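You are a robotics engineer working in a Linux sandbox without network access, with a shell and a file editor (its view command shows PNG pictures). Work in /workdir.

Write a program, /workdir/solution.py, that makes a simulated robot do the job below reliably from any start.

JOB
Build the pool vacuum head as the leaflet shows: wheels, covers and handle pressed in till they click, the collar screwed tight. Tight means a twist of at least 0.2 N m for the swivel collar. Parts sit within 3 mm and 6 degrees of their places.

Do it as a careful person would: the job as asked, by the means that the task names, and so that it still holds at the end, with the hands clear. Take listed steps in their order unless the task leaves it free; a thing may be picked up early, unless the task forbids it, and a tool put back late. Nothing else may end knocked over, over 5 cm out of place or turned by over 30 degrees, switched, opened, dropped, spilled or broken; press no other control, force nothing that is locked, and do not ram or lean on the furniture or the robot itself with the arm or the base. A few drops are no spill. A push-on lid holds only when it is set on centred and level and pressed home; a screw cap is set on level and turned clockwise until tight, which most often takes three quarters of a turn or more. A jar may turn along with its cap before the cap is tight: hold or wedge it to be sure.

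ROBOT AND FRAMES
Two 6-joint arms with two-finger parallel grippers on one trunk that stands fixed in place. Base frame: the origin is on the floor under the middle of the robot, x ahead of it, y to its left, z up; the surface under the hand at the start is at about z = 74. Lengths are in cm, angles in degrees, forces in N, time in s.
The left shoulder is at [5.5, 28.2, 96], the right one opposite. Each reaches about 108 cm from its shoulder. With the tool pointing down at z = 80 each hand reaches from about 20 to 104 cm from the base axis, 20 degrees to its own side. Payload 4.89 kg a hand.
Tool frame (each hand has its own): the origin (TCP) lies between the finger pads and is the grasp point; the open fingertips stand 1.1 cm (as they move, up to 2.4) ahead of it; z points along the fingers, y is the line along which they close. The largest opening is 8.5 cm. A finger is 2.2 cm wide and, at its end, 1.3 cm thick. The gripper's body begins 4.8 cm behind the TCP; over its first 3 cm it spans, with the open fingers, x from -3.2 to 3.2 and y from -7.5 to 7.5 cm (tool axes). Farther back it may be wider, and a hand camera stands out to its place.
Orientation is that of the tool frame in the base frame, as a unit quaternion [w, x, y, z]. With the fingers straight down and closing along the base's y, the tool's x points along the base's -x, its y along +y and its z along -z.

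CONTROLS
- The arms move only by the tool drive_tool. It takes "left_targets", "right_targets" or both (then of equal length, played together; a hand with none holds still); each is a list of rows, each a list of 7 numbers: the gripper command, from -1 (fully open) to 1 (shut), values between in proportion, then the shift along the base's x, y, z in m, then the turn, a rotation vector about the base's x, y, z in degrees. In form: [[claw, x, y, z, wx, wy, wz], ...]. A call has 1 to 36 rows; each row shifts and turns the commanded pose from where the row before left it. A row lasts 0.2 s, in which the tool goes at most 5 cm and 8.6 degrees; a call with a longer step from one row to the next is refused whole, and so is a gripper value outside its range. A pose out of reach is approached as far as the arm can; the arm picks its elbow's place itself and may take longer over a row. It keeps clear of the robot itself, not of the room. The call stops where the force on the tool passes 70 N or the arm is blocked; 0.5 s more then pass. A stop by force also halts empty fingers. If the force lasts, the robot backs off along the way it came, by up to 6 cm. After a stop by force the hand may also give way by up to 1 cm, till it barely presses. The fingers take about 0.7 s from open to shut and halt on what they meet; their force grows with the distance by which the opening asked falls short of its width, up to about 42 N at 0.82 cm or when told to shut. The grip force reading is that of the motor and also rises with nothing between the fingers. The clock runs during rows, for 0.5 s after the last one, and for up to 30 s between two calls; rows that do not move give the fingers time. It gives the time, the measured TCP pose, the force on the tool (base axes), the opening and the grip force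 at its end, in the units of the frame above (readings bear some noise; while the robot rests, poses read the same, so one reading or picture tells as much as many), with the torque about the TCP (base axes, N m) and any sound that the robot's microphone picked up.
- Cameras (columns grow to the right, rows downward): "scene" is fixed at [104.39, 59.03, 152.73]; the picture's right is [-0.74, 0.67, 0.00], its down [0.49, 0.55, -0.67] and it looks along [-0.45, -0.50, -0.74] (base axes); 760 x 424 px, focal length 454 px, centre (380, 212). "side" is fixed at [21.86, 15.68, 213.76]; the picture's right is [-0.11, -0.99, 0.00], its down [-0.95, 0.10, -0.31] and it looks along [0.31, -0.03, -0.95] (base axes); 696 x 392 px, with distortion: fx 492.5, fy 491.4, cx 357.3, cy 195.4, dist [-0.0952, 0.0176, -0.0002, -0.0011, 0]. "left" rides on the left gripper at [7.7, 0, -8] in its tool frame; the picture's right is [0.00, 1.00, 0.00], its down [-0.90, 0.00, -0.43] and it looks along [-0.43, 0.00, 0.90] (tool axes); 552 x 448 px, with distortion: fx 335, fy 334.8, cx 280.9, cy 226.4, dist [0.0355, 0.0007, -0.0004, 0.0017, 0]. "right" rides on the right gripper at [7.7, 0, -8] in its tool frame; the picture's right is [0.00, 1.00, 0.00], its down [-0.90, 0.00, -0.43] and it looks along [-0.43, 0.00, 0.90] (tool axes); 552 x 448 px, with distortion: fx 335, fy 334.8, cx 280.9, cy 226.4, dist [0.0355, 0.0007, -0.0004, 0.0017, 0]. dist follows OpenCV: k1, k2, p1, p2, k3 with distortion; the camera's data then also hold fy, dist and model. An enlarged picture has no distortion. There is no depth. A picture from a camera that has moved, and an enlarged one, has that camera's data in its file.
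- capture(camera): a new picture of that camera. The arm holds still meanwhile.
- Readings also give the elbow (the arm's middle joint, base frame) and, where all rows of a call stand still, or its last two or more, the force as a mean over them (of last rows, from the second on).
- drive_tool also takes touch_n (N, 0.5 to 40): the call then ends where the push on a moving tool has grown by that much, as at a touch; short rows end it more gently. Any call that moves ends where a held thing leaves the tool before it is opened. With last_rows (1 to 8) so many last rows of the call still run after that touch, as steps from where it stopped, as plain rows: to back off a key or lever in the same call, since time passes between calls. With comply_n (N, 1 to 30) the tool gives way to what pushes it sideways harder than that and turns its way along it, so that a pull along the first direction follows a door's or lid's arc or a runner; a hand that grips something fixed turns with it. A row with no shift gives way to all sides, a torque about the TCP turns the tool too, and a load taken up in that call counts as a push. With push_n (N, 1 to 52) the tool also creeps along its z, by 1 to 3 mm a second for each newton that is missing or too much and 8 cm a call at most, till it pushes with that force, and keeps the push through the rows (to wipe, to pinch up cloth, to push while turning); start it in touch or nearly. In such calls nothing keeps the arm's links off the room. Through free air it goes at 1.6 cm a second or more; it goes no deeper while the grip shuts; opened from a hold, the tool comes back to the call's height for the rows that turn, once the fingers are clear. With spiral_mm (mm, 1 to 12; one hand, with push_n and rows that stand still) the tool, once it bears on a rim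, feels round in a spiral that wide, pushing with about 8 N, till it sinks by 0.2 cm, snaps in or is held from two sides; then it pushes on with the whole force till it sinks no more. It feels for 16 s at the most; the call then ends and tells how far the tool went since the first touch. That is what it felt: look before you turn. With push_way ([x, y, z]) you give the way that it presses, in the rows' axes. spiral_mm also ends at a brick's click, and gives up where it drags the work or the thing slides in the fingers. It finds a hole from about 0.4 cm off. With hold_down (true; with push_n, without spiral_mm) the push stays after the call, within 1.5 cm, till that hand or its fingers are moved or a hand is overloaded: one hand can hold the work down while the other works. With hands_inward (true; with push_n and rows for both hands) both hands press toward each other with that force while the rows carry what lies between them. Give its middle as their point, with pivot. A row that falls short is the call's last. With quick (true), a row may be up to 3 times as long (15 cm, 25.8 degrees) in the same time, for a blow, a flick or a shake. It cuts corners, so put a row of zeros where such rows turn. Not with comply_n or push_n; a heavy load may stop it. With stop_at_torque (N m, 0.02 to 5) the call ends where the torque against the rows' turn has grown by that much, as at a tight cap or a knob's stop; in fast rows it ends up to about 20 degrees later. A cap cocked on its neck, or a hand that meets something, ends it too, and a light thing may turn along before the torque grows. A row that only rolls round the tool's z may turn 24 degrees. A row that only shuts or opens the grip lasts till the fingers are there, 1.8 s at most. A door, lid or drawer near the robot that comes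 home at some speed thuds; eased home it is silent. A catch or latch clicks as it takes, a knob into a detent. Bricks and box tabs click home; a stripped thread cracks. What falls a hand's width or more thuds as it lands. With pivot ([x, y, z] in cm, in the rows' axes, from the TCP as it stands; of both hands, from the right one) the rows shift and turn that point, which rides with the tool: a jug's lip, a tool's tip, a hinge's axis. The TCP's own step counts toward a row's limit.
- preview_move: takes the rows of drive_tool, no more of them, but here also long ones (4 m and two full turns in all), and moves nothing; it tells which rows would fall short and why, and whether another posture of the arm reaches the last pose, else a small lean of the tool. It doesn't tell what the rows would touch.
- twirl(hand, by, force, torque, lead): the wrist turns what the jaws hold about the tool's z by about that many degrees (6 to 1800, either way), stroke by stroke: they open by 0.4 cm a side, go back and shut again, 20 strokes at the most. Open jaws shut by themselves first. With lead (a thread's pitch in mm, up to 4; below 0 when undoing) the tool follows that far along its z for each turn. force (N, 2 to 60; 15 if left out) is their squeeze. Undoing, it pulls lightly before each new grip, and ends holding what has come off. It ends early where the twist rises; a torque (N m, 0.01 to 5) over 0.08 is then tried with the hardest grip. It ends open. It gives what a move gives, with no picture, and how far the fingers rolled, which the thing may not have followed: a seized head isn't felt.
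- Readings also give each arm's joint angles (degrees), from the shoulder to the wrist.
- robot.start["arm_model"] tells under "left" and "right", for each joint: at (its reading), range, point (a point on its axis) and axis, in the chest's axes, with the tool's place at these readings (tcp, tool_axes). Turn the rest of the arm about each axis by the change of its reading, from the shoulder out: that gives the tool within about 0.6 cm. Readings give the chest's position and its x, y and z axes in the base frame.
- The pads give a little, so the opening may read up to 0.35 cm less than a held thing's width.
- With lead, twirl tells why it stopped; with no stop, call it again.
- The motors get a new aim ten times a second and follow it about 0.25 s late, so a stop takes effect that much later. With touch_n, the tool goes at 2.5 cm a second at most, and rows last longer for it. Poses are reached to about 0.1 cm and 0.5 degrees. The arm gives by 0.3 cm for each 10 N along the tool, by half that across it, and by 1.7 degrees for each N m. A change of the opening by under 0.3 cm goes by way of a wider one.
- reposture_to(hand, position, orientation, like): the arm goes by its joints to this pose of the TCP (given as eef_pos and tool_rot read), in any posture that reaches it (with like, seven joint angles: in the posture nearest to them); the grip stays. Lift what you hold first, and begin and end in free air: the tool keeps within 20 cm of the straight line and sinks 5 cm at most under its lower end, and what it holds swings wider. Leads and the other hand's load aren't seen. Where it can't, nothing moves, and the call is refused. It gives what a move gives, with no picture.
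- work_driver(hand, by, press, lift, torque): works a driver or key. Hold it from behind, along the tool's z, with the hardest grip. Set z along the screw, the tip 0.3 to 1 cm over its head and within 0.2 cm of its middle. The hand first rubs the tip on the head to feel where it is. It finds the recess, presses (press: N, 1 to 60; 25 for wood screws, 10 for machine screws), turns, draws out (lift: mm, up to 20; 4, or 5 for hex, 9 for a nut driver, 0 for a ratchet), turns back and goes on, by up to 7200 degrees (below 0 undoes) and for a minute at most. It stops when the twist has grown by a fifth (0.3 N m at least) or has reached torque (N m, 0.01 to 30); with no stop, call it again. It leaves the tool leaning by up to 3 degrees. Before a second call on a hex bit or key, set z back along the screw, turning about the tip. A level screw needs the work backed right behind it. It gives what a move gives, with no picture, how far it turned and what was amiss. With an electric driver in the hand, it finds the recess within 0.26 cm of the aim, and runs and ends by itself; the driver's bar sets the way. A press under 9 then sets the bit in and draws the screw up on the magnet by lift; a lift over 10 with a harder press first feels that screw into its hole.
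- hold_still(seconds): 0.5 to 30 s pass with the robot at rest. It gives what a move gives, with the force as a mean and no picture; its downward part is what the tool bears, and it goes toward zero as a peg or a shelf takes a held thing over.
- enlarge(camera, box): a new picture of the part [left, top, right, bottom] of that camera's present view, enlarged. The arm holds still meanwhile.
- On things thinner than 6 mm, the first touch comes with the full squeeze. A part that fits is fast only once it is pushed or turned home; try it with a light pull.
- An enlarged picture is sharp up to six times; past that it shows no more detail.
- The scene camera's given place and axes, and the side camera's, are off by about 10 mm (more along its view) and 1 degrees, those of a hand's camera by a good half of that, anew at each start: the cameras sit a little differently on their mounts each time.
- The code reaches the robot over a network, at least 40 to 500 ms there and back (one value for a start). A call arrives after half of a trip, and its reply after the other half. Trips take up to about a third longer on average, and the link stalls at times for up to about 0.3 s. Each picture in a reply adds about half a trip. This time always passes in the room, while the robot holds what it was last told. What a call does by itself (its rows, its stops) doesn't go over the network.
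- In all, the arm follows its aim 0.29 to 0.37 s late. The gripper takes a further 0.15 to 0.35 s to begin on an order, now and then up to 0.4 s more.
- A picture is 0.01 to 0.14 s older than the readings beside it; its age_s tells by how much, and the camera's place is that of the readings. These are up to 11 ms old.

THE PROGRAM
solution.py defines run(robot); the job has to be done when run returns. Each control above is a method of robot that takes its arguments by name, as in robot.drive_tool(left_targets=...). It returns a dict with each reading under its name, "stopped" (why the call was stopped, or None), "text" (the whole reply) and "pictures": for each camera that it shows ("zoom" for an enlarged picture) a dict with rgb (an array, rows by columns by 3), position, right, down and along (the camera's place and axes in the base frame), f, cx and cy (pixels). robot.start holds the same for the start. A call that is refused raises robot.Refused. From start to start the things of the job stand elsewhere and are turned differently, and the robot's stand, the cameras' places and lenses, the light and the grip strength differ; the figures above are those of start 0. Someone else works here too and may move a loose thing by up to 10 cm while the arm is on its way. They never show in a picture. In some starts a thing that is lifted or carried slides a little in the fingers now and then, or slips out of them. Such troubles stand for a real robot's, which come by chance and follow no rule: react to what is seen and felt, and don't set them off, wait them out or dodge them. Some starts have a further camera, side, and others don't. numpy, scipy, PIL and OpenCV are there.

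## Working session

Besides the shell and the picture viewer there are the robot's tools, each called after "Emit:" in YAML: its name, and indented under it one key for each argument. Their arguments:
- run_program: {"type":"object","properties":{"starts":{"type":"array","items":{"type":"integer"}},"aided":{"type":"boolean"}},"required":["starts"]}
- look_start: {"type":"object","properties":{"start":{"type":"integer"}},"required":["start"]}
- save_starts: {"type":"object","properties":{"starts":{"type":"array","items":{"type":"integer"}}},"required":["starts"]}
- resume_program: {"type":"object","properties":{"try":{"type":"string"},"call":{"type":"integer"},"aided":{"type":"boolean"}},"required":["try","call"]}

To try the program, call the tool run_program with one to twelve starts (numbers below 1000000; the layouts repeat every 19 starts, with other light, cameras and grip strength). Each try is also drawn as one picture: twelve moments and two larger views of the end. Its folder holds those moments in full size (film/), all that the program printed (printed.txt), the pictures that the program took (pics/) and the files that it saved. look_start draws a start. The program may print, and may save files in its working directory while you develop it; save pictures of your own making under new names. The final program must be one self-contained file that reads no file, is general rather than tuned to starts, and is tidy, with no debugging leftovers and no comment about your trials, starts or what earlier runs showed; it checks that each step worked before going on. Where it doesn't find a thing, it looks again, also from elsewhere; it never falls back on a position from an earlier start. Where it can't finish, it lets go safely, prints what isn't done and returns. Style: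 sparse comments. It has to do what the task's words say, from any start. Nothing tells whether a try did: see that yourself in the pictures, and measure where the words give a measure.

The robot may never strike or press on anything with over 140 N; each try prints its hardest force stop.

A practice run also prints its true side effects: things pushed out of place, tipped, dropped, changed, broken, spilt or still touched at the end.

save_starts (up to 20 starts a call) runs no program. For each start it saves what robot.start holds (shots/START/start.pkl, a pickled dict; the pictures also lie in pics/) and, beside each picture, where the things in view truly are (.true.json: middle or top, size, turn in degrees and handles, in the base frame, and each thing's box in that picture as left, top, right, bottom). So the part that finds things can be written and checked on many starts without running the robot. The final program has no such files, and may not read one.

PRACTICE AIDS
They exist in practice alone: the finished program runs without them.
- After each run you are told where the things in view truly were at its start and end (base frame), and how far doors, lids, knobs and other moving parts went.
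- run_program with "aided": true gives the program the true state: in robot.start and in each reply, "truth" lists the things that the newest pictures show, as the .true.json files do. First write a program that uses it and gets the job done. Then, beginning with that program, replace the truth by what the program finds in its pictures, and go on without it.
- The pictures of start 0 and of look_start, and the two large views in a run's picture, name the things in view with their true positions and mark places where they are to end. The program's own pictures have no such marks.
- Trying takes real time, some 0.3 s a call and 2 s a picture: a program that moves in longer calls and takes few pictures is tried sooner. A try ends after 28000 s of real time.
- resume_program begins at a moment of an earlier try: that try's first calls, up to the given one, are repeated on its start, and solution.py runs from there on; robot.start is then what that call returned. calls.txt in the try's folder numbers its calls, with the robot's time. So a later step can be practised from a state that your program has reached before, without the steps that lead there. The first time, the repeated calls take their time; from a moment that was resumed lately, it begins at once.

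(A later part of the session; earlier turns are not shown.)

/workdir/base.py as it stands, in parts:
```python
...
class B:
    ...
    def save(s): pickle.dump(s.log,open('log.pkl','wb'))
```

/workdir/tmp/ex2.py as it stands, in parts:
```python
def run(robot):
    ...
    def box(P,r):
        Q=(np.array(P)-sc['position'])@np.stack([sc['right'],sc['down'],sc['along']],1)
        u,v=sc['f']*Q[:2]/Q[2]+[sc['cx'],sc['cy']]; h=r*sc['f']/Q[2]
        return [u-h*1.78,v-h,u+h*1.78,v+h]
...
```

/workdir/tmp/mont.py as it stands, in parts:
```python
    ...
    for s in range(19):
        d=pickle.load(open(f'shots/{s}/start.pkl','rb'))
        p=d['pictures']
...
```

View /workdir/tmp/a.png

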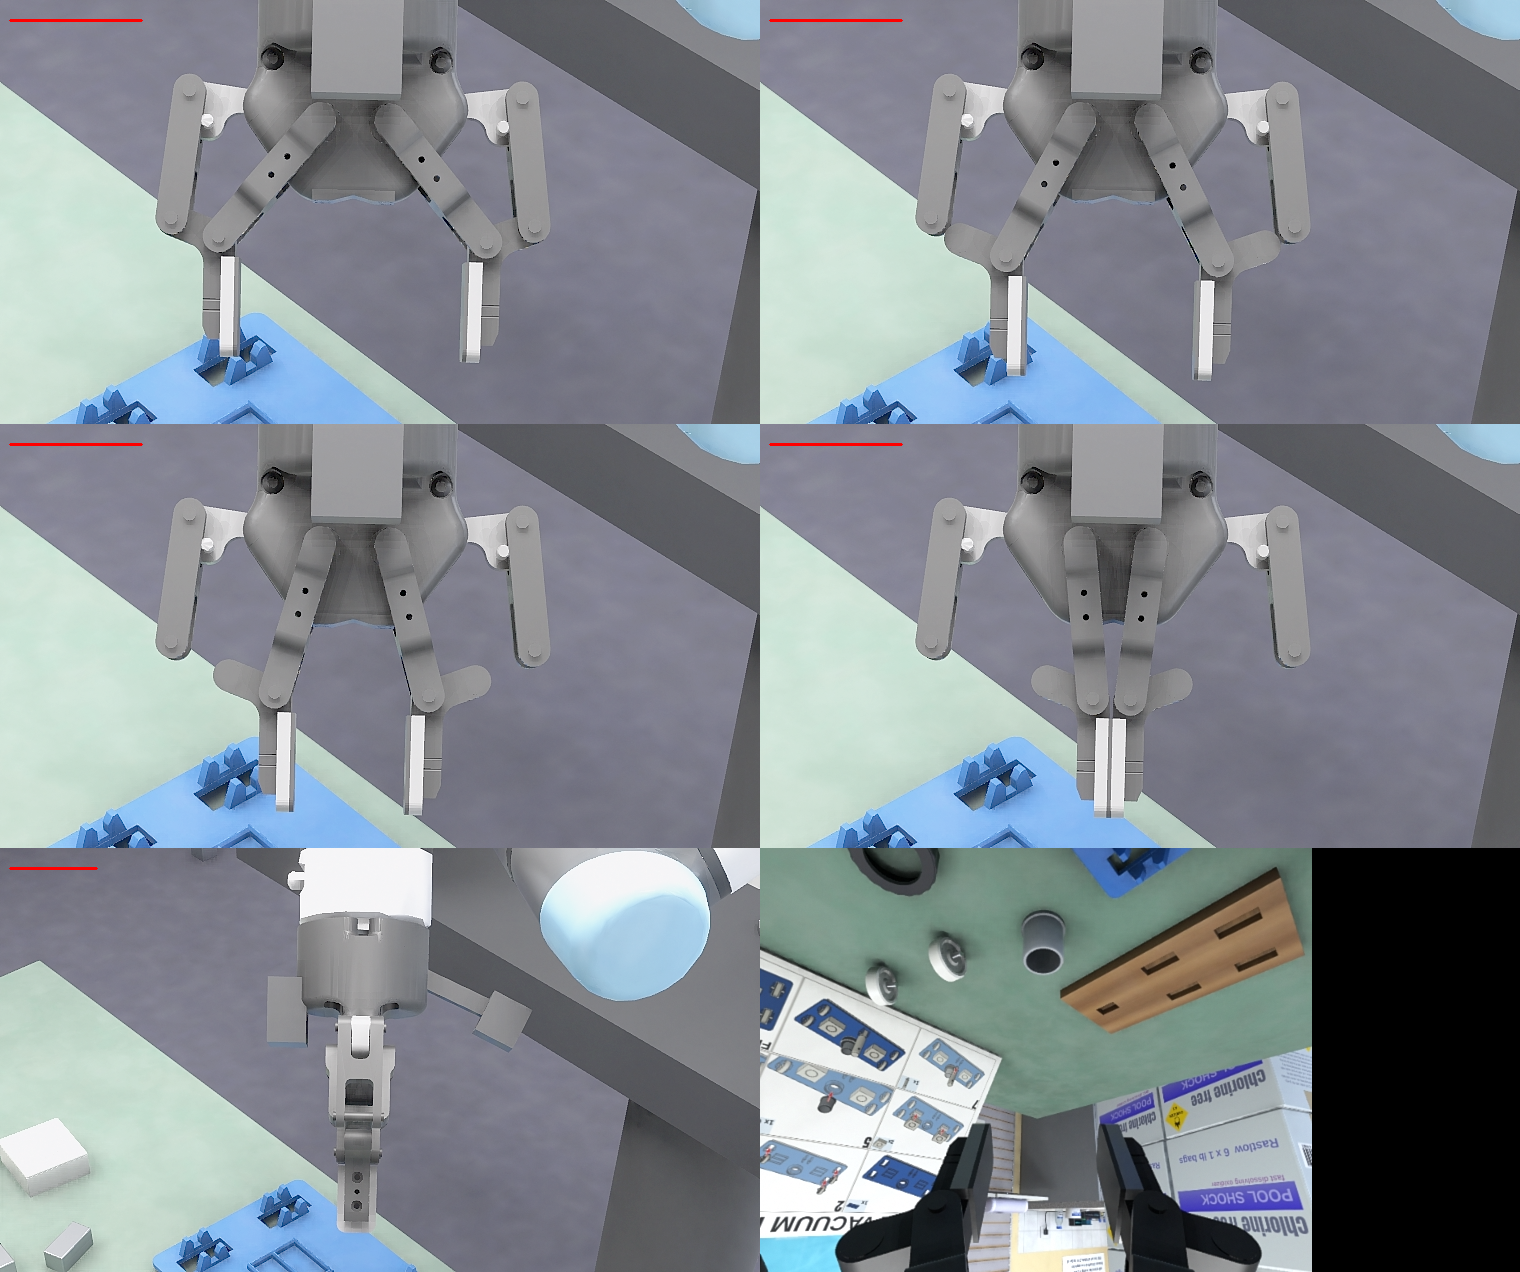

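```bash
mkdir -p /workdir/src; cd /workdir; cat > src/a_geometry.py <<'E'
"""Builds the pool vacuum head: wheels, weights, covers, swivel, collar, handle.

Lengths are in cm and angles in degrees; poses are 4 x 4 matrices in the base frame.
"""
import itertools

import cv2
import numpy as np
from scipy.spatial.transform import Rotation

EX, EY, EZ = np.eye(3)


# ---------------------------------------------------------------- geometry

def turn(axis, angle):
    return cv2.Rodrigues(np.radians(angle) * np.asarray(axis, float))[0]


def turn_vector(R):
    return np.degrees(Rotation.from_matrix(R).as_rotvec())


def angle_between(a, b):
    return np.degrees(np.arccos(np.clip(unit(a) @ unit(b), -1, 1)))


def unit(v):
    return v / (np.linalg.norm(v, axis=-1, keepdims=True) + 1e-12)


def pose(at=(0, 0, 0), R=None):
    T = np.eye(4)
    T[:3, 3] = at
    if R is not None:
        T[:3, :3] = R
    return T


def inverse(T):
    return pose(-T[:3, :3].T @ T[:3, 3], T[:3, :3].T)


def apply(T, points):
    return points @ T[:3, :3].T + T[:3, 3]


def shifted(T, by):
    return pose(T[:3, 3] + by, T[:3, :3])


def turned(T, R, about=None):
    about = T[:3, 3] if about is None else about
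    return pose(about + R @ (T[:3, 3] - about), R @ T[:3, :3])


def twisted(T, twist):
    return pose(T[:3, 3] + twist[:3], cv2.Rodrigues(twist[3:])[0] @ T[:3, :3])


def aligning(a, b):
    """The least turn that takes direction a to direction b."""
    axis = np.cross(a, b)
    if np.linalg.norm(axis) < 1e-9:
        axis = np.cross(a, EX if abs(a[0]) < 0.9 else EY)
    return turn(unit(axis), angle_between(a, b))


def apart(A, B):
    return np.linalg.norm(A[:3, 3] - B[:3, 3])


class Solid:
    """A box, or a cylinder about its own z, with optional holes."""

    def __init__(self, half, at=(0, 0, 0), R=None, holes=()):
        self.round = len(half) == 2
        self.half = np.array([half[0], *half] if self.round else half, float)
        self.T = pose(at, R)
        self.back = inverse(self.T)
        self.holes = holes

    def span(self, starts, end):
        a = apply(self.back, starts)
        d = apply(self.back, end) - a
        d = np.where(np.abs(d) < 1e-9, 1e-9, d)
        t0, t1 = (-self.half - a) / d, (self.half - a) / d
        low, high = np.minimum(t0, t1).max(1), np.maximum(t0, t1).min(1)
        if self.round:
            dd = (d[:, :2] ** 2).sum(1)
            mid = -(a[:, :2] * d[:, :2]).sum(1) / dd
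            reach = np.sqrt(np.maximum(mid ** 2 - ((a[:, :2] ** 2).sum(1) - self.half[0] ** 2) / dd, 0))
            low, high = np.maximum(low, mid - reach), np.minimum(high, mid + reach)
        return np.maximum(low, 0), np.minimum(high, 1)

    def crossing(self, starts, end):
        """The share of each line from starts to end that runs through the solid."""
        low, high = self.span(starts, end)
        share = np.maximum(high - low, 0)
        for hole in self.holes:
            a, b = hole.span(starts, end)
            share -= np.maximum(np.minimum(high, b) - np.maximum(low, a), 0)
        return share

    def distance(self, points):
        q = np.abs(apply(self.back, points))
        if self.round:
            q = np.stack([np.hypot(q[:, 0], q[:, 1]) - self.half[0], q[:, 2] - self.half[2]], 1)
        else:
            q = q - self.half
        d = np.linalg.norm(np.maximum(q, 0), axis=1) + np.minimum(q.max(1), 0)
        for hole in self.holes:
            d = np.maximum(d, -hole.distance(points))
        return d

    def skin(self, step):
        """Points on the outer surface."""
        x, y, z = (np.linspace(-h, h, int(2 * h / step) + 2) for h in self.half)
        points = np.stack(np.meshgrid(x, y, z), -1).reshape(-1, 3)
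        points = points[(np.abs(points) > self.half - 1e-6).any(1)]
        if self.round:
            flat = points[:, :2]
            flat *= np.abs(flat).max(1, keepdims=True) / (np.linalg.norm(flat, axis=1, keepdims=True) + 1e-9)
        return apply(self.T, points)


def line(a, b, step=0.2):
    a, b = np.array(a, float), np.array(b, float)
    n = max(int(np.linalg.norm(b - a) / step), 1)
    t = (np.arange(n)[:, None] + 0.5) / n
    return np.hstack([a + t * (b - a), np.tile(unit(b - a), (n, 1))])


def ring(radius, at, R=np.eye(3), step=0.2):
    t = np.linspace(0, 2 * np.pi, int(2 * np.pi * radius / step), endpoint=False)
    c, s, o = np.cos(t), np.sin(t), 0 * t
    return np.hstack([radius * np.stack([c, s, o], 1) @ R.T + at, np.stack([-s, c, o], 1) @ R.T])


def rectangle(hx, hy, at, corner=0.1, step=0.2):
    sides = [line((corner - hx, s * hy, 0), (hx - corner, s * hy, 0), step) for s in (-1, 1)]
    sides += [line((s * hx, corner - hy, 0), (s * hx, hy - corner, 0), step) for s in (-1, 1)]
    return np.vstack(sides) + [*at, 0, 0, 0]


def box_edges(hx, hy, hz, at=(0, 0, 0)):
    posts = [line((x, y, 0.1 - hz), (x, y, hz - 0.1)) for x in (-hx, hx) for y in (-hy, hy)]
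    return np.vstack(posts + [rectangle(hx, hy, (0, 0, z)) for z in (-hz, hz)]) + [*at, 0, 0, 0]


class Shape:
    """Solids, with the edges that show on them (rows of point and direction)."""

    def __init__(self, solids, edges=(), barrels=()):
        self.solids = solids
        self.edges = np.vstack([np.zeros((0, 6)), *edges])
        self.barrels = barrels
        self.skin = np.vstack([s.skin(0.8 if s.half.max() < 8 else 3) for s in solids])
        self.radius = np.linalg.norm(self.skin, axis=1).max()

    def hides(self, points, eye):
        share = np.max([s.crossing(points, eye) for s in self.solids], 0)
        return share * np.linalg.norm(points - eye, axis=1) > 0.2

    def distance(self, points):
        return np.min([s.distance(points) for s in self.solids], 0)

    def outline(self, eye):
        """The edges seen from eye, with the flanks of the round parts."""
        edges = [self.edges]
        for barrel in self.barrels:
            r, _, h = barrel.half
            x, y, _ = apply(barrel.back, eye)
            if np.hypot(x, y) > 1.5 * r:
                for side in (-1, 1):
                    t = np.arctan2(y, x) + side * np.arccos(r / np.hypot(x, y))
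                    ends = apply(barrel.T, np.array([[r * np.cos(t), r * np.sin(t), z] for z in (-h, h)]))
                    edges.append(line(*ends))
        edges = np.vstack(edges)
        along_sight = np.abs((unit(edges[:, :3] - eye) * edges[:, 3:]).sum(1))
        return edges[(along_sight < 0.95) & ~self.hides(edges[:, :3], eye)]
E
cat > src/c_vision.py <<'E'


# ---------------------------------------------------------------- vision

class View:
    """A picture without distortion; mount is the camera's offset from its stated place."""

    def __init__(self, picture, mount, blockers=()):
        self.rgb = picture['rgb']
        self.f, self.centre = picture['f'], np.array([picture['cx'], picture['cy']])
        if picture.get('dist') is not None:
            lens = np.array([[self.f, 0, picture['cx']], [0, picture.get('fy', self.f), picture['cy']], [0, 0, 1]])
            plain = lens.copy()
            plain[1, 1] = self.f
            self.rgb = cv2.undistort(self.rgb, lens, np.array(picture['dist'], float), None, plain)
        self.smooth = cv2.GaussianBlur(self.rgb.astype(np.float32), (0, 0), 0.8)
        self.size = np.array(self.rgb.shape[1::-1])
        u, _, vt = np.linalg.svd(np.stack([picture[k] for k in ('right', 'down', 'along')], 1))
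        self.stated = pose(picture['position'], u @ vt)
        self.mount = mount
        self.blockers = list(blockers)

    @property
    def T(self):
        return self.stated @ self.mount

    def project(self, points):
        q = apply(inverse(self.T), points)
        depth = np.maximum(q[..., 2], 1e-3)
        return self.f * q[..., :2] / depth[..., None] + self.centre, depth

    def rays(self, pixels):
        flat = (pixels - self.centre) / self.f
        return np.concatenate([flat, np.ones_like(flat[..., :1])], -1) @ self.T[:3, :3].T

    def on_plane(self, pixels, z):
        rays, eye = self.rays(pixels), self.T[:3, 3]
        return eye + rays * (z - eye[2]) / rays[..., 2:]

    def sees(self, points, others=()):
        pixels, depth = self.project(points)
        seen = ((pixels > 4) & (pixels < self.size - 5)).all(1) & (depth > 3)
        for shape, T in itertools.chain(self.blockers, others):
            if seen.any():
                back = inverse(T)
                seen[seen] = ~shape.hides(apply(back, points[seen]), apply(back, self.T[:3, 3]))
        return seen

    def outline(self, shape, T, others=()):
        """Visible edge points of a shape: own coordinates, pixels, normals in the picture, cm per pixel."""
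        edges = shape.outline(apply(inverse(T), self.T[:3, 3]))
        edges = edges[self.sees(apply(T, edges[:, :3]), others)]
        pixels, depth = self.project(apply(T, edges[:, :3]))
        ahead, _ = self.project(apply(T, edges[:, :3] + 0.01 * edges[:, 3:]))
        return edges[:, :3], pixels, unit(ahead - pixels)[:, ::-1] * [1, -1], depth / self.f

    def sample(self, image, pixels):
        pixels = pixels.astype(np.float32)
        return cv2.remap(image, pixels[..., 0], pixels[..., 1], cv2.INTER_LINEAR, borderMode=cv2.BORDER_REPLICATE)

    def nearest_edges(self, pixels, normals, reach):
        """For each pixel, the offset along its normal to the likeliest edge, and that edge's clearness."""
        count = int(min(np.ceil(reach.max()), 60)) + 2
        steps = np.arange(-count, count + 1.0)
        across = pixels[:, None] + steps[:, None] * normals[:, None]
        along = 1.5 * normals[:, None, ::-1] * [1, -1]
        lanes = [self.sample(self.smooth, across + k * along) for k in (-1, 0, 1)]
        slope = np.linalg.norm(np.gradient(sum(lanes) / 3, axis=1), axis=2)
        askew = np.linalg.norm(lanes[2] - lanes[0], axis=2) / 3
        peak = (slope[:, 1:-1] >= slope[:, :-2]) & (slope[:, 1:-1] > slope[:, 2:])
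        clear = np.clip(slope - 1.5 * askew - 1.0, 0, None)[:, 1:-1]
        clear = peak * clear / (clear + 4)
        best = np.argmax(clear * np.exp(-(steps[1:-1] / reach[:, None]) ** 2), 1)
        rows = np.arange(len(pixels))
        a, b, c = (slope[rows, best + k] for k in range(3))
        offset = steps[best + 1] + np.clip(0.5 * (a - c) / np.minimum(a - 2 * b + c, -1e-6), -0.5, 0.5)
        return offset, clear[rows, best] * (np.abs(offset) < 1.5 * reach)

    def match(self, shape, T, reach, others=()):
        """Edge points of the shape, each with the normal of the sight plane through its edge in the picture."""
        points, pixels, normals, scale = self.outline(shape, T, others)
        if not len(points):
            return points, points, scale, scale
        offset, clear = self.nearest_edges(pixels, normals, np.maximum(reach / scale, 1.5))
        found = pixels + offset[:, None] * normals
        planes = unit(np.cross(self.rays(found), self.rays(found + normals[:, ::-1] * [1, -1])))
        return points, planes, clear, scale


def edge_weights(miss, clear, scale, reach):
    spread = np.maximum(0.35 * reach, 0.7 * scale)
    return clear / (1 + (miss / spread) ** 2) ** 2 / (0.08 ** 2 + scale ** 2)


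def stiffness(shift, tilt, R=np.eye(3)):
    """Weights that hold a pose within the given spreads along and about the axes R."""
    weights = np.zeros((6, 6))
    weights[:3, :3] = R @ np.diag(np.ones(3) / np.square(shift)) @ R.T
    weights[3:, 3:] = R @ np.diag(np.ones(3) / np.radians(tilt) ** 2) @ R.T
    return weights


FREE = stiffness(2, 30)
LEVEL = stiffness((5, 5, 0.005), (0.02, 0.02, 60))


def fit(shape, T, views, reaches, held=LEVEL, others=()):
    """Moves the pose till the shape's edges lie on the edges in the views."""
    start = T
    for reach in reaches:
        matches = [(view.T[:3, 3], *view.match(shape, T, reach, others)) for view in views]
        for _ in range(4):
            drift = np.r_[T[:3, 3] - start[:3, 3], cv2.Rodrigues(T[:3, :3] @ start[:3, :3].T)[0].ravel()]
            H, g = held.copy(), held @ drift
            for eye, points, planes, clear, scale in matches:
                arms = points @ T[:3, :3].T
                miss = ((arms + T[:3, 3] - eye) * planes).sum(1)
                J = np.hstack([planes, np.cross(arms, planes)])
                JW = J.T * edge_weights(miss, clear, scale, reach)
                H, g = H + JW @ J, g + JW @ miss
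            T = twisted(T, -np.linalg.solve(H, g))
    return T


def agreement(shape, T, views, others=()):
    """How well the shape's visible edges show in the views, from 0 to 1."""
    total, count = 0.0, 20
    for view in views:
        points, planes, clear, scale = view.match(shape, T, 0.08, others)
        miss = ((apply(T, points) - view.T[:3, 3]) * planes).sum(1)
        total += (np.minimum(1.5 * clear, 1) * np.exp(-0.5 * (miss / np.maximum(0.06, scale)) ** 2)).sum()
        count += len(points)
    return total / count


def calibrate(shape, T, views, reaches):
    """Finds a level shape's pose together with the mount of the camera that took the views."""
    mount = views[0].mount
    prior = np.zeros((12, 12))
    prior[:6, :6], prior[6:, 6:] = stiffness(5, (0.02, 0.02, 60)), stiffness(1, 1)
    for reach in reaches:
        matches = []
        for view in views:
            points, planes, clear, scale = view.match(shape, T, reach)
            matches.append((view, points, planes @ view.T[:3, :3], clear, scale))
        for _ in range(4):
            drift = np.r_[np.zeros(6), mount[:3, 3], cv2.Rodrigues(mount[:3, :3])[0].ravel()]
            H, g = prior.copy(), prior @ drift
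            for view, points, planes, clear, scale in matches:
                planes = planes @ view.T[:3, :3].T
                arms = points @ T[:3, :3].T
                sights = arms + T[:3, 3] - view.T[:3, 3]
                miss = (sights * planes).sum(1)
                R = view.stated[:3, :3]
                J = np.hstack([planes, np.cross(arms, planes), -planes @ R, -np.cross(sights, planes) @ R])
                JW = J.T * edge_weights(miss, clear, scale, reach)
                H, g = H + JW @ J, g + JW @ miss
            step = -np.linalg.solve(H, g)
            T = twisted(T, step[:6])
            mount[:] = twisted(mount, step[6:])
    return T
E
cat > tmp/dims.py <<'E'
import sys,pickle
exec(open('src/a_geometry.py').read()); exec(open('src/c_vision.py').read())
from PIL import Image
from scipy.optimize import least_squares
log=pickle.load(open('runs/004_start0/log.pkl','rb'))
mount=np.eye(4); mount[:]=twisted(mount,np.array([-.19,-.13,-.85,.01,.002,-.006]))
def fingers(gap):
    tip=2.42-0.0315*max(gap-2,0)**2
    return Shape([Solid((1.3,.9,2.1),(0,s*(gap/2+.7),tip-1.9)) for s in (-1,1)]+[Solid((2,2,2),(0,s*(gap/2+1.6),tip-5.4)) for s in (-1,1)])
def view(l,m=mount):
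    h=l['hand']; q=l['last'][h+'_tool_rot']
    T=pose(l['last'][h+'_eef_pos'],Rotation.from_quat([*q[1:],q[0]]).as_matrix())
    return View(l['pic'],m,[(fingers(8.5),T)])
V=[view(l) for l in log]
def draw(views,shape,T,name,k=1):
    ims=[]
    for v in views:
        im=np.zeros((450*k,552*k,3),'u1'); r=cv2.resize(v.rgb,None,fx=k,fy=k,interpolation=cv2.INTER_CUBIC)[:450*k,:552*k]; im[:r.shape[0],:r.shape[1]]=r
        _,px,_,_=v.outline(shape,T)
        for p in px: cv2.circle(im,tuple(int(x) for x in ((p+.5)*k-.5)*16),16,(255,0,0),-1,cv2.LINE_AA,4)
        ims.append(im)
    n=3 if k==1 else 2
    while len(ims)%n: ims.append(0*ims[0])
    Image.fromarray(np.vstack([np.hstack(ims[i:i+n]) for i in range(0,len(ims),n)])).save(name)
def plate(d):
    slots=[(x,y) for x in (-d['sx'],d['sx']) for y in (-d['sy'],d['sy'])]
    e=[rectangle(d['hx'],d['hy'],(0,0,0),1.2,.4),rectangle(d['hx'],d['hy'],(0,0,-d['th']),1.2,.4)]
    so=[Solid((d['hx'],d['hy'],d['th']/2),(0,0,-d['th']/2),holes=[Solid((d['sw'],d['sl'],2),(x,y,0)) for x,y in slots]+[Solid((d['hole'],3),(0,d['by'],0))])]
    for x,y in slots: e.append(rectangle(d['sw'],d['sl'],(x,y,0)))
    for x,y,z,w in [(x,y,d['cz'],d['cx']) for x,y in slots]+[(0,d['hyy'],d['hz'],d['hcx'])]:
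        for s in (-1,1):
            so.append(Solid((.3,1.4,.5),(x+s*w,y,.5)))
            for t in (-1,1):
                so.append(Solid((.3,.35,z/2),(x+s*w,y+t*.75,z/2)))
                e.append(rectangle(d['cw'],d['cl'],(x+s*w,y+t*d['cy'],z),0.03,.1))
    boss=Solid((d['br'],d['bz']/2),(0,d['by'],d['bz']/2),holes=[Solid((d['hole'],d['bf']/2),(0,d['by'],d['bf']/2)),Solid((d['rr'],1),(0,d['by'],d['bf']+1))])
    so.append(boss)
    e+=[ring(d['br']-.03,(0,d['by'],d['bz'])),ring(d['rt'],(0,d['by'],d['bz'])),ring(d['rr'],(0,d['by'],d['bf'])),ring(d['hole'],(0,d['by'],d['bf'])),ring(d['br'],(0,d['by'],0))]
    for s in (-1,1):
        c=np.array([s*d['wx'],d['wy'],0])
        e+=[rectangle(d['ox'],d['oy'],c),rectangle(d['ix'],d['iy'],c,.3)]
        so.append(Solid((d['ox'],d['oy'],.22),c+[0,0,.22],holes=[Solid((d['ix'],d['iy'],1),c)]))
    return Shape(so,e)
def fitdims(mk,d,T,views,fixed=(),cal=False,reaches=(.2,.12,.08,.06),dof=(0,1,2,5),fs=False):
    keys=[k for k in d if k not in fixed]
    for reach in reaches:
        sh=mk(d); base=sh.edges
        dE=[]
        data=[]
        for v in views:
            pts,pl,cl,sc=v.match(sh,T,reach)
            if not len(pts): continue
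            eye=apply(inverse(T),v.T[:3,3])
            D=np.zeros((len(pts),3,len(keys)))
            data.append([v,pts,pl@v.T[:3,:3],cl,sc,D,eye])
        from scipy.spatial import cKDTree
        for j,k in enumerate(keys):
            s2=mk({**d,k:d[k]+1e-5})
            s2.hides=lambda p,e: np.zeros(len(p),bool)
            for it in data:
                o=s2.outline(it[6])[:,:3]; dist,i=cKDTree(o).query(it[1]); it[5][:,:,j]=(o[i]-it[1])/1e-5*(dist<1e-4)[:,None]
        m0=views[0].mount.copy()
        def res(x):
            tw=np.zeros(6); tw[list(dof)]=x[:len(dof)]; T2=twisted(T,tw); m=twisted(m0,x[6:12]*cal); r=[]
            for v,pts,pl,cl,sc,D,_ in data:
                q=apply(inverse(v.stated@m)@T2,pts+D@x[13:]); q[:,:2]*=1+x[12]*fs
                r.append((q*pl).sum(1)*np.sqrt(cl)/np.hypot(.02,.5*sc))
            return np.r_[np.concatenate(r),x*.5]
        s=least_squares(res,np.zeros(13+len(keys)),loss='cauchy',f_scale=reach/.1); x=s.x
        tw=np.zeros(6); tw[list(dof)]=x[:len(dof)]; T=twisted(T,tw); views[0].mount[:]=twisted(m0,x[6:12]*cal)
        d={**d,**{k:d[k]+x[13+j] for j,k in enumerate(keys)}}
        print('med',np.median(abs(s.fun)).round(3),'f',x[12].round(4),end='; ')
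    print({k:round(float(v),3) for k,v in d.items()}); print('pose',T[:3,3].round(3),turn_vector(T[:3,:3]).round(2),'mount',views[0].mount[:3,3].round(3),turn_vector(views[0].mount[:3,:3]).round(3))
    return d,T
if __name__=='__main__':
    d=dict(sx=14,sy=4,hx=16.5,hy=7.6,th=.5,sw=.88,sl=2.15,hole=1.52,by=2.6,cz=2.1,cx=1.17,hz=2.2,hcx=1.1,hyy=-5.2,cw=.25,cl=.14,cy=.8,br=2.45,bz=1.35,bf=1.0,rr=2.08,rt=2.2,wx=8.3,wy=0,ox=2.45,oy=2.4,ix=2.1,iy=2.1)
    T=pose((55.07,7.15,75.37),turn(EZ,-91.3))
    vs=[V[i] for i in (0,1,2,3,4,5,7,8,9,10,11,12,13,14)]
    d,T=fitdims(plate,d,T,vs,cal=True,reaches=(.3,.2,.15,.12,.08,.06,.06))
    pickle.dump((d,T,mount),open('tmp/plate.pkl','wb'))
    draw([V[i] for i in (1,2,5,7,8,9,11,12,13)],plate(d),T,'tmp/a.png')
    fitdims(plate,d,T,vs,cal=True,reaches=(.06,),fs=True)
E
time python3 tmp/dims.py
```

```text
med 0.493 f 0.0; med 0.392 f 0.0; med 0.383 f -0.0; med 0.372 f -0.0; med 0.339 f -0.0; med 0.311 f -0.0; med 0.31 f 0.0; {'sx': 13.993, 'sy': 3.992, 'hx': 16.477, 'hy': 7.564, 'th': 0.469, 'sw': 0.873, 'sl': 2.162, 'hole': 1.539, 'by': 2.598, 'cz': 1.45, 'cx': 1.117, 'hz': 2.216, 'hcx': 1.127, 'hyy': -5.198, 'cw': 0.245, 'cl': 0.161, 'cy': 0.827, 'br': 2.489, 'bz': 1.339, 'bf': 1.146, 'rr': 2.107, 'rt': 2.261, 'wx': 8.287, 'wy': 0.003, 'ox': 2.382, 'oy': 2.379, 'ix': 2.088, 'iy': 2.084}
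pose [55.055  7.148 75.422] [ -0.    -0.   -91.38] mount [-0.177  0.027 -1.002] [ 0.835  0.153 -0.246]
med 0.308 f -0.0088; {'sx': 13.992, 'sy': 3.991, 'hx': 16.472, 'hy': 7.563, 'th': 0.467, 'sw': 0.873, 'sl': 2.163, 'hole': 1.536, 'by': 2.599, 'cz': 1.445, 'cx': 1.117, 'hz': 2.209, 'hcx': 1.127, 'hyy': -5.196, 'cw': 0.246, 'cl': 0.161, 'cy': 0.827, 'br': 2.484, 'bz': 1.333, 'bf': 1.139, 'rr': 2.102, 'rt': 2.255, 'wx': 8.286, 'wy': 0.003, 'ox': 2.381, 'oy': 2.389, 'ix': 2.083, 'iy': 2.081}
pose [55.053  7.147 75.424] [ -0.   -0.  -91.4] mount [-0.177  0.031 -0.667] [ 0.852  0.152 -0.23 ]
real	0m18.665s
user	0m24.402s
sys	0m0.440s
```

View /workdir/tmp/a.png

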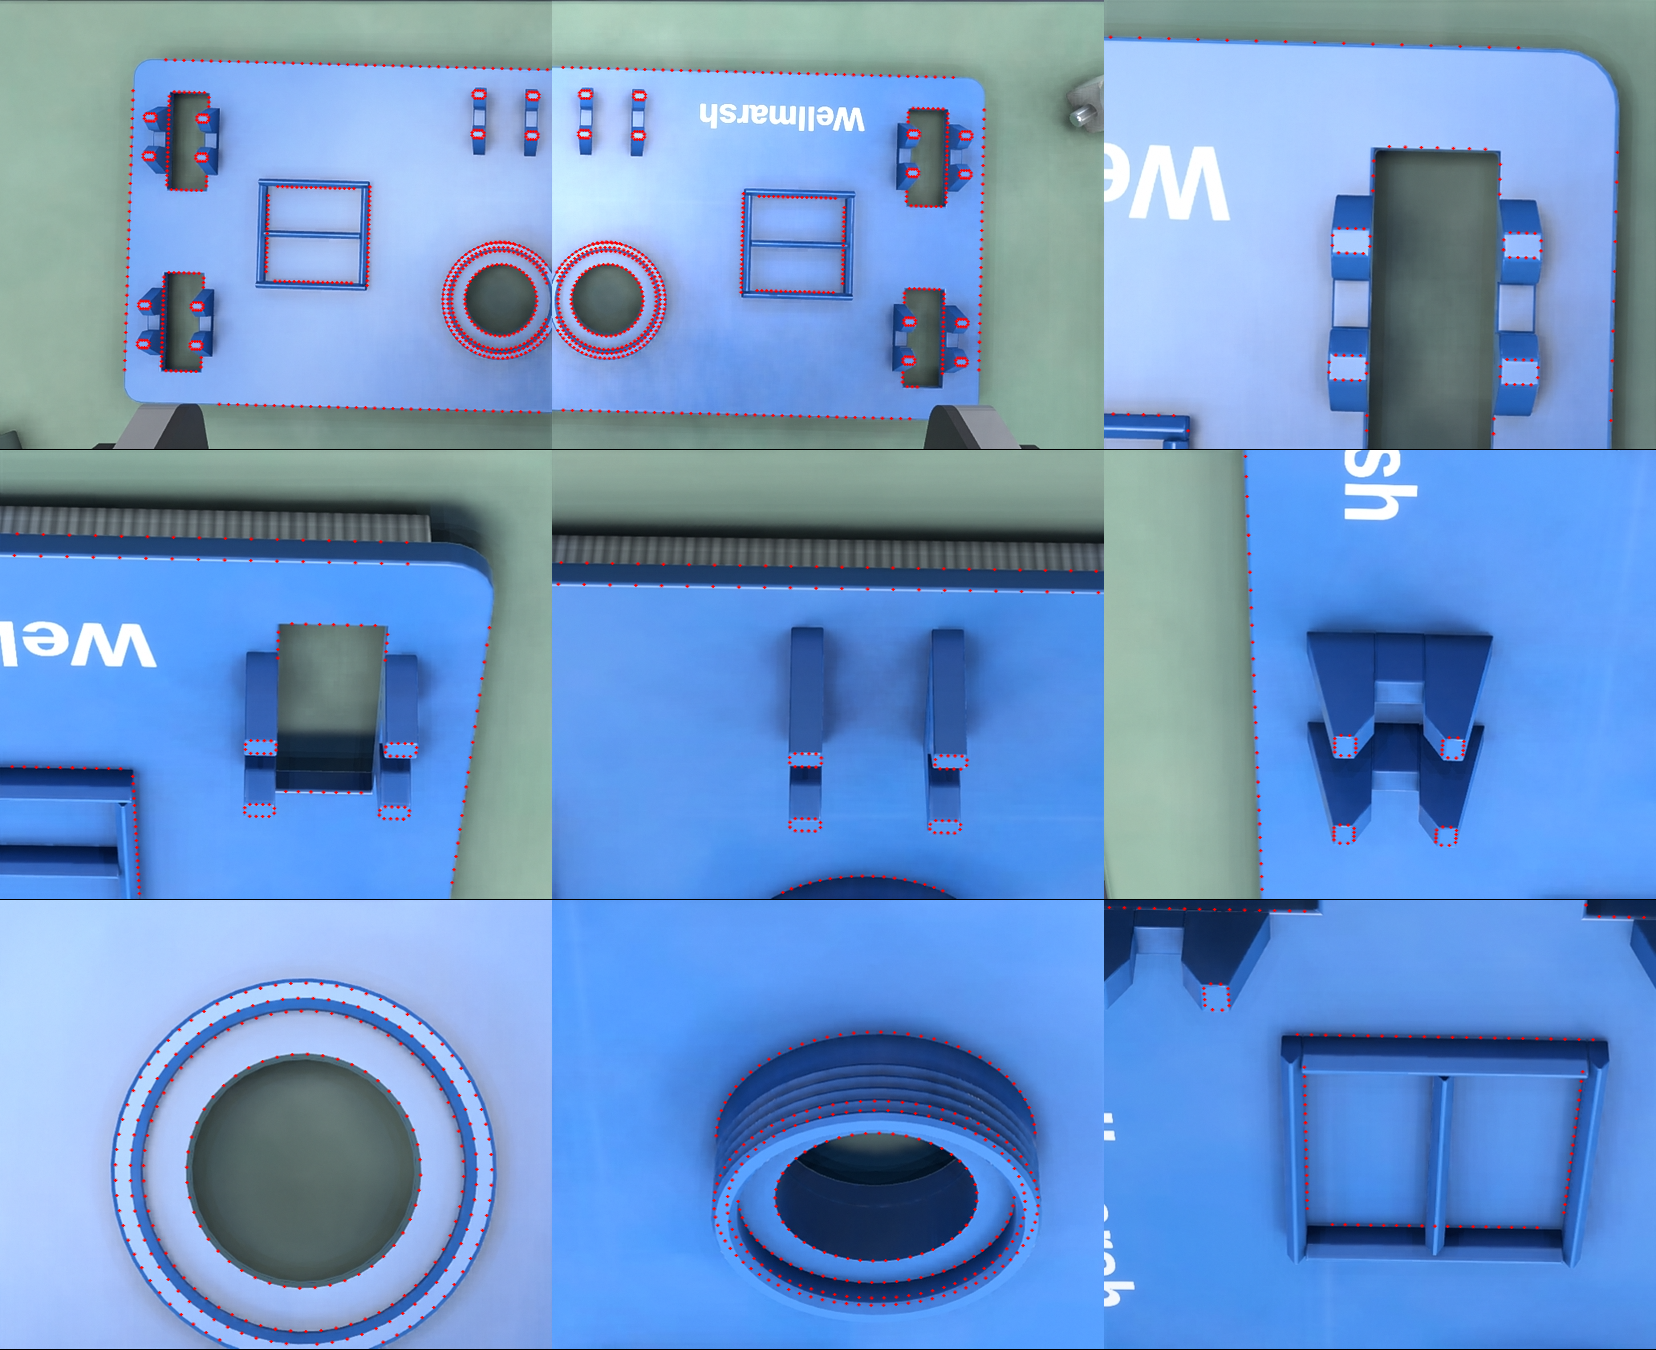

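```bash
cd /workdir; cat > tmp/dims2.py <<'E'
__name__='x'
exec(open('tmp/dims.py').read())
d,T,m=pickle.load(open('tmp/plate.pkl','rb')); mount[:]=m
d['bz']=1.65; d['br']=2.47;d['rt']=2.23
vs=[V[i] for i in (0,1,2,3,4,5,7,8,9,10,11,12,13,14)]
d,T=fitdims(plate,d,T,vs,cal=True,reaches=(.1,.06,.06,.05))
pickle.dump((d,T,mount.copy()),open('tmp/plate2.pkl','wb'))
m=mount.copy()
fitdims(plate,d,T,vs,cal=True,reaches=(.05,),fs=True)
mount[:]=m
def wheel(d):
    t=Solid((d['r'],d['w'])); ax=Solid((d['ar'],d['al']))
    so=[t,Solid((d['r2'],d['w2']),holes=[Solid((d['ri'],1))]),ax]
    e=[]
    for s in(-1,1): e+=[ring(d['r'],(0,0,s*d['w'])),ring(d['r2'],(0,0,s*d['w2'])),ring(d['ri'],(0,0,s*d['w2'])),ring(d['ar'],(0,0,s*d['al']),step=.1)]
    return Shape(so,e,[t,ax])
Tw=pose((73,2.4,75.95),turn(EZ,-178)@turn(EY,90))
wv=[V[i] for i in (18,19,0,3,4)]
dw,Tw=fitdims(wheel,dict(r=1.97,w=.57,r2=1.85,w2=.7,ri=1.58,ar=.3,al=1.6),Tw,wv,reaches=(.15,.1,.06,.05))
def handle(d):
    sh=Solid((d['r'],(d['z2']-d['z1'])/2),(0,0,(d['z1']+d['z2'])/2)); pin=Solid((d['pr'],d['pl']),(0,0,d['pz']),turn(EY,90)); bt=Solid((d['br'],d['bl']),(0,0,d['bz']),turn(EX,90))
    so=[sh,pin,bt,Solid((d['tx'],d['ty'],1.7),(0,0,1.7)),Solid((d['rt'],.2),(0,0,d['zt']-.2))]
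    e=[box_edges(d['tx'],d['ty'],1.7,(0,0,1.7)),ring(d['rt'],(0,0,d['zt'])),ring(d['r'],(0,0,d['z2']))]
    for s in(-1,1): e+=[ring(d['pr'],(s*d['pl'],0,d['pz']),turn(EY,90),.1),ring(d['br'],(0,s*d['bl'],d['bz']),turn(EX,90),.1)]
    return Shape(so,e,[sh,pin,bt])
Th=pose((48.9,29.2,74),turn(EZ,121))
hv=[V[i] for i in (20,21,22,23,3)]
dh,Th=fitdims(handle,dict(r=1.3,z1=3.8,z2=11.6,zt=11.8,rt=1.15,pr=.3,pl=1.6,pz=1.2,br=.35,bl=1.55,bz=9.5,tx=.7,ty=1.1),Th,hv,fixed=('z1',),reaches=(.3,.2,.15,.1,.06,.05),dof=(0,1,5))
def swivel(d):
    t=Solid((d['r'],d['h']/2),(0,0,d['h']/2),holes=[Solid((d['ri'],5))]); f=Solid((d['rf'],d['hf']/2),(0,0,d['hf']/2),holes=[Solid((d['ri'],5))])
    return Shape([t,f],[ring(d['rt'],(0,0,d['h'])),ring(d['ri'],(0,0,d['h'])),ring(d['rf'],(0,0,0)),ring(d['rf'],(0,0,d['hf'])),ring(d['r'],(0,0,d['hf']))],[t,f])
sv=[V[i] for i in (15,4,3,0)]
ds,Ts=fitdims(swivel,dict(r=1.8,rt=1.72,ri=1.52,h=4,rf=2.03,hf=.4),pose((69.8,22.4,74)),sv,reaches=(.15,.1,.06,.05),dof=(0,1))
def collar(d):
    t=Solid((d['r'],d['h']/2),(0,0,d['h']/2),holes=[Solid((d['rb'],d['hb']/2),(0,0,d['hb']/2)),Solid((d['ri'],1),(0,0,1+d['hb']))])
    return Shape([t],[ring(d['r'],(0,0,d['h'])),ring(d['ri'],(0,0,d['h'])),ring(d['r'],(0,0,0)),ring(d['ri'],(0,0,d['hb']))],[t])
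cv=[V[i] for i in (16,17,4,3,0)]
dc,Tc=fitdims(collar,dict(r=2.88,ri=1.9,h=1.8,rb=2.55,hb=1.45),pose((72.4,9.7,74)),cv,reaches=(.15,.1,.06,.05),dof=(0,1))
draw([V[18],V[19]],wheel(dw),Tw,'tmp/1.png');draw([V[20],V[21],V[22]],handle(dh),Th,'tmp/2.png');draw([V[15]],swivel(ds),Ts,'tmp/3.png');draw([V[16],V[17]],collar(dc),Tc,'tmp/4.png');draw([V[12]],plate(d),T,'tmp/5.png')
W=Image.new('RGB',(1656,1350))
W.paste(Image.open('tmp/1.png'),(0,0));W.paste(Image.open('tmp/5.png'),(1104,0));W.paste(Image.open('tmp/2.png'),(0,450));W.paste(Image.open('tmp/4.png'),(0,900));W.paste(Image.open('tmp/3.png'),(1104,900));W.save('tmp/a.png')
E
time python3 tmp/dims2.py
```

```text
med 0.302 f -0.0; med 0.283 f 0.0; med 0.279 f -0.0; med 0.272 f 0.0; {'sx': 13.999, 'sy': 3.994, 'hx': 16.48, 'hy': 7.567, 'th': 0.461, 'sw': 0.873, 'sl': 2.163, 'hole': 1.54, 'by': 2.592, 'cz': 1.458, 'cx': 1.117, 'hz': 2.226, 'hcx': 1.127, 'hyy': -5.201, 'cw': 0.245, 'cl': 0.162, 'cy': 0.827, 'br': 2.462, 'bz': 1.696, 'bf': 1.151, 'rr': 2.11, 'rt': 2.233, 'wx': 8.289, 'wy': 0.002, 'ox': 2.38, 'oy': 2.367, 'ix': 2.089, 'iy': 2.086}
pose [55.058  7.143 75.415] [ -0.    -0.   -91.37] mount [-0.18   0.017 -1.018] [ 0.814  0.15  -0.252]
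med 0.271 f -0.005; {'sx': 13.999, 'sy': 3.994, 'hx': 16.478, 'hy': 7.568, 'th': 0.459, 'sw': 0.873, 'sl': 2.164, 'hole': 1.539, 'by': 2.593, 'cz': 1.456, 'cx': 1.117, 'hz': 2.223, 'hcx': 1.126, 'hyy': -5.2, 'cw': 0.244, 'cl': 0.162, 'cy': 0.827, 'br': 2.459, 'bz': 1.692, 'bf': 1.148, 'rr': 2.107, 'rt': 2.23, 'wx': 8.29, 'wy': 0.002, 'ox': 2.379, 'oy': 2.371, 'ix': 2.086, 'iy': 2.085}
pose [55.057  7.143 75.416] [ -0.    -0.   -91.38] mount [-0.179  0.018 -0.829] [ 0.822  0.149 -0.243]
med 0.49 f -0.0; med 0.321 f 0.0; med 0.246 f -0.0; med 0.212 f -0.0; {'r': 1.994, 'w': 0.551, 'r2': 1.846, 'w2': 0.704, 'ri': 1.598, 'ar': 0.298, 'al': 1.539}
pose [72.988  2.352 76.009] [ 126.09    2.59 -126.09] mount [-0.18   0.017 -1.018] [ 0.814  0.15  -0.252]
med 0.932 f -0.0; med 0.733 f 0.0; med 0.605 f 0.0; med 0.473 f -0.0; med 0.352 f 0.0; med 0.309 f -0.0; {'r': 1.349, 'z1': 3.8, 'z2': 11.906, 'zt': 11.829, 'rt': 1.242, 'pr': 0.279, 'pl': 1.557, 'pz': 1.403, 'br': 0.337, 'bl': 1.34, 'bz': 9.164, 'tx': 0.688, 'ty': 1.061}
pose [48.933 29.088 74.   ] [  0.     0.   120.32] mount [-0.18   0.017 -1.018] [ 0.814  0.15  -0.252]
med 0.379 f 0.0; med 0.271 f 0.0; med 0.217 f -0.0; med 0.184 f -0.0; {'r': 1.847, 'rt': 1.758, 'ri': 1.546, 'h': 3.998, 'rf': 2.052, 'hf': 0.491}
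pose [69.826 22.36  74.   ] [0. 0. 0.] mount [-0.18   0.017 -1.018] [ 0.814  0.15  -0.252]
med 0.588 f 0.0; med 0.42 f -0.0; med 0.315 f -0.0; med 0.318 f 0.0; {'r': 2.869, 'ri': 1.91, 'h': 1.839, 'rb': 2.55, 'hb': 1.854}
pose [72.43   9.695 74.   ] [0. 0. 0.] mount [-0.18   0.017 -1.018] [ 0.814  0.15  -0.252]
real	0m18.001s
user	0m23.814s
sys	0m0.392s
```

View /workdir/tmp/a.png

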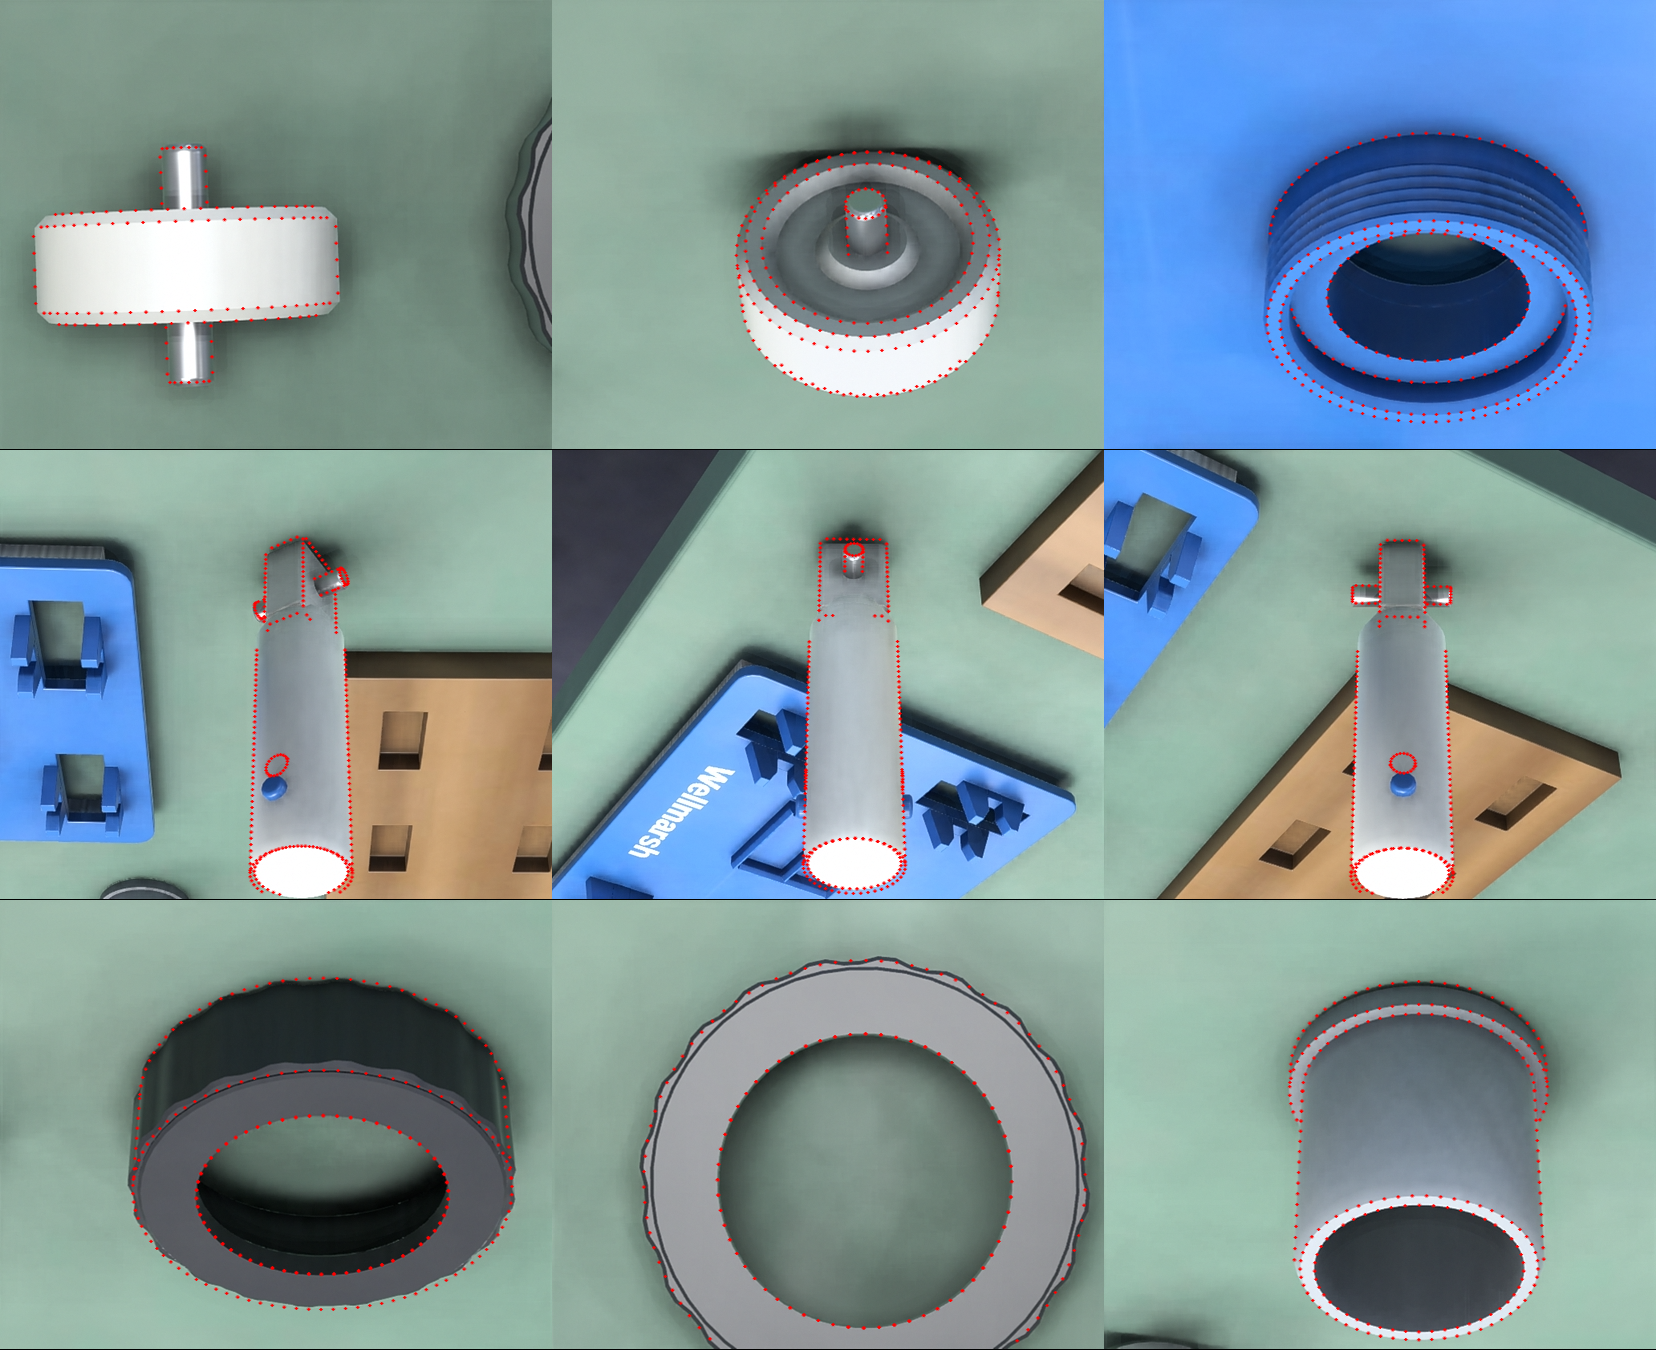

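```bash
cd /workdir; cat > tmp/top.py <<'E'
import sys,pickle
exec(open('src/a_geometry.py').read()); exec(open('src/c_vision.py').read())
from PIL import Image
ims=[]
for s in (0,1,5,14,7,18):
    d=pickle.load(open(f'shots/{s}/start.pkl','rb'))
    v=View(d['pictures']['side'],np.eye(4))
    y,x=np.meshgrid(np.arange(100,-100,-1/4),np.arange(140,20,-1/4))
    px,_=v.project(np.stack([x,y,0*x+74],-1))
    im=cv2.remap(v.rgb,px[...,0].astype('f4'),px[...,1].astype('f4'),cv2.INTER_CUBIC)
    for k in range(0,800,80): cv2.line(im,(k,0),(k,8),(255,0,0)); cv2.putText(im,str(100-k//4),(k,20),0,.4,(255,255,0))
    for k in range(0,480,80): cv2.line(im,(0,k),(8,k),(255,0,0)); cv2.putText(im,str(140-k//4),(10,k+4),0,.4,(255,255,0))
    cv2.putText(im,f"{s} cam {v.T[:3,3].round()}",(300,470),0,.6,(255,255,0))
    ims.append(im)
Image.fromarray(np.vstack([np.hstack(ims[i:i+2]) for i in range(0,6,2)])).save('tmp/a.png')
E
python3 tmp/top.py
```

```text
(no output)
```

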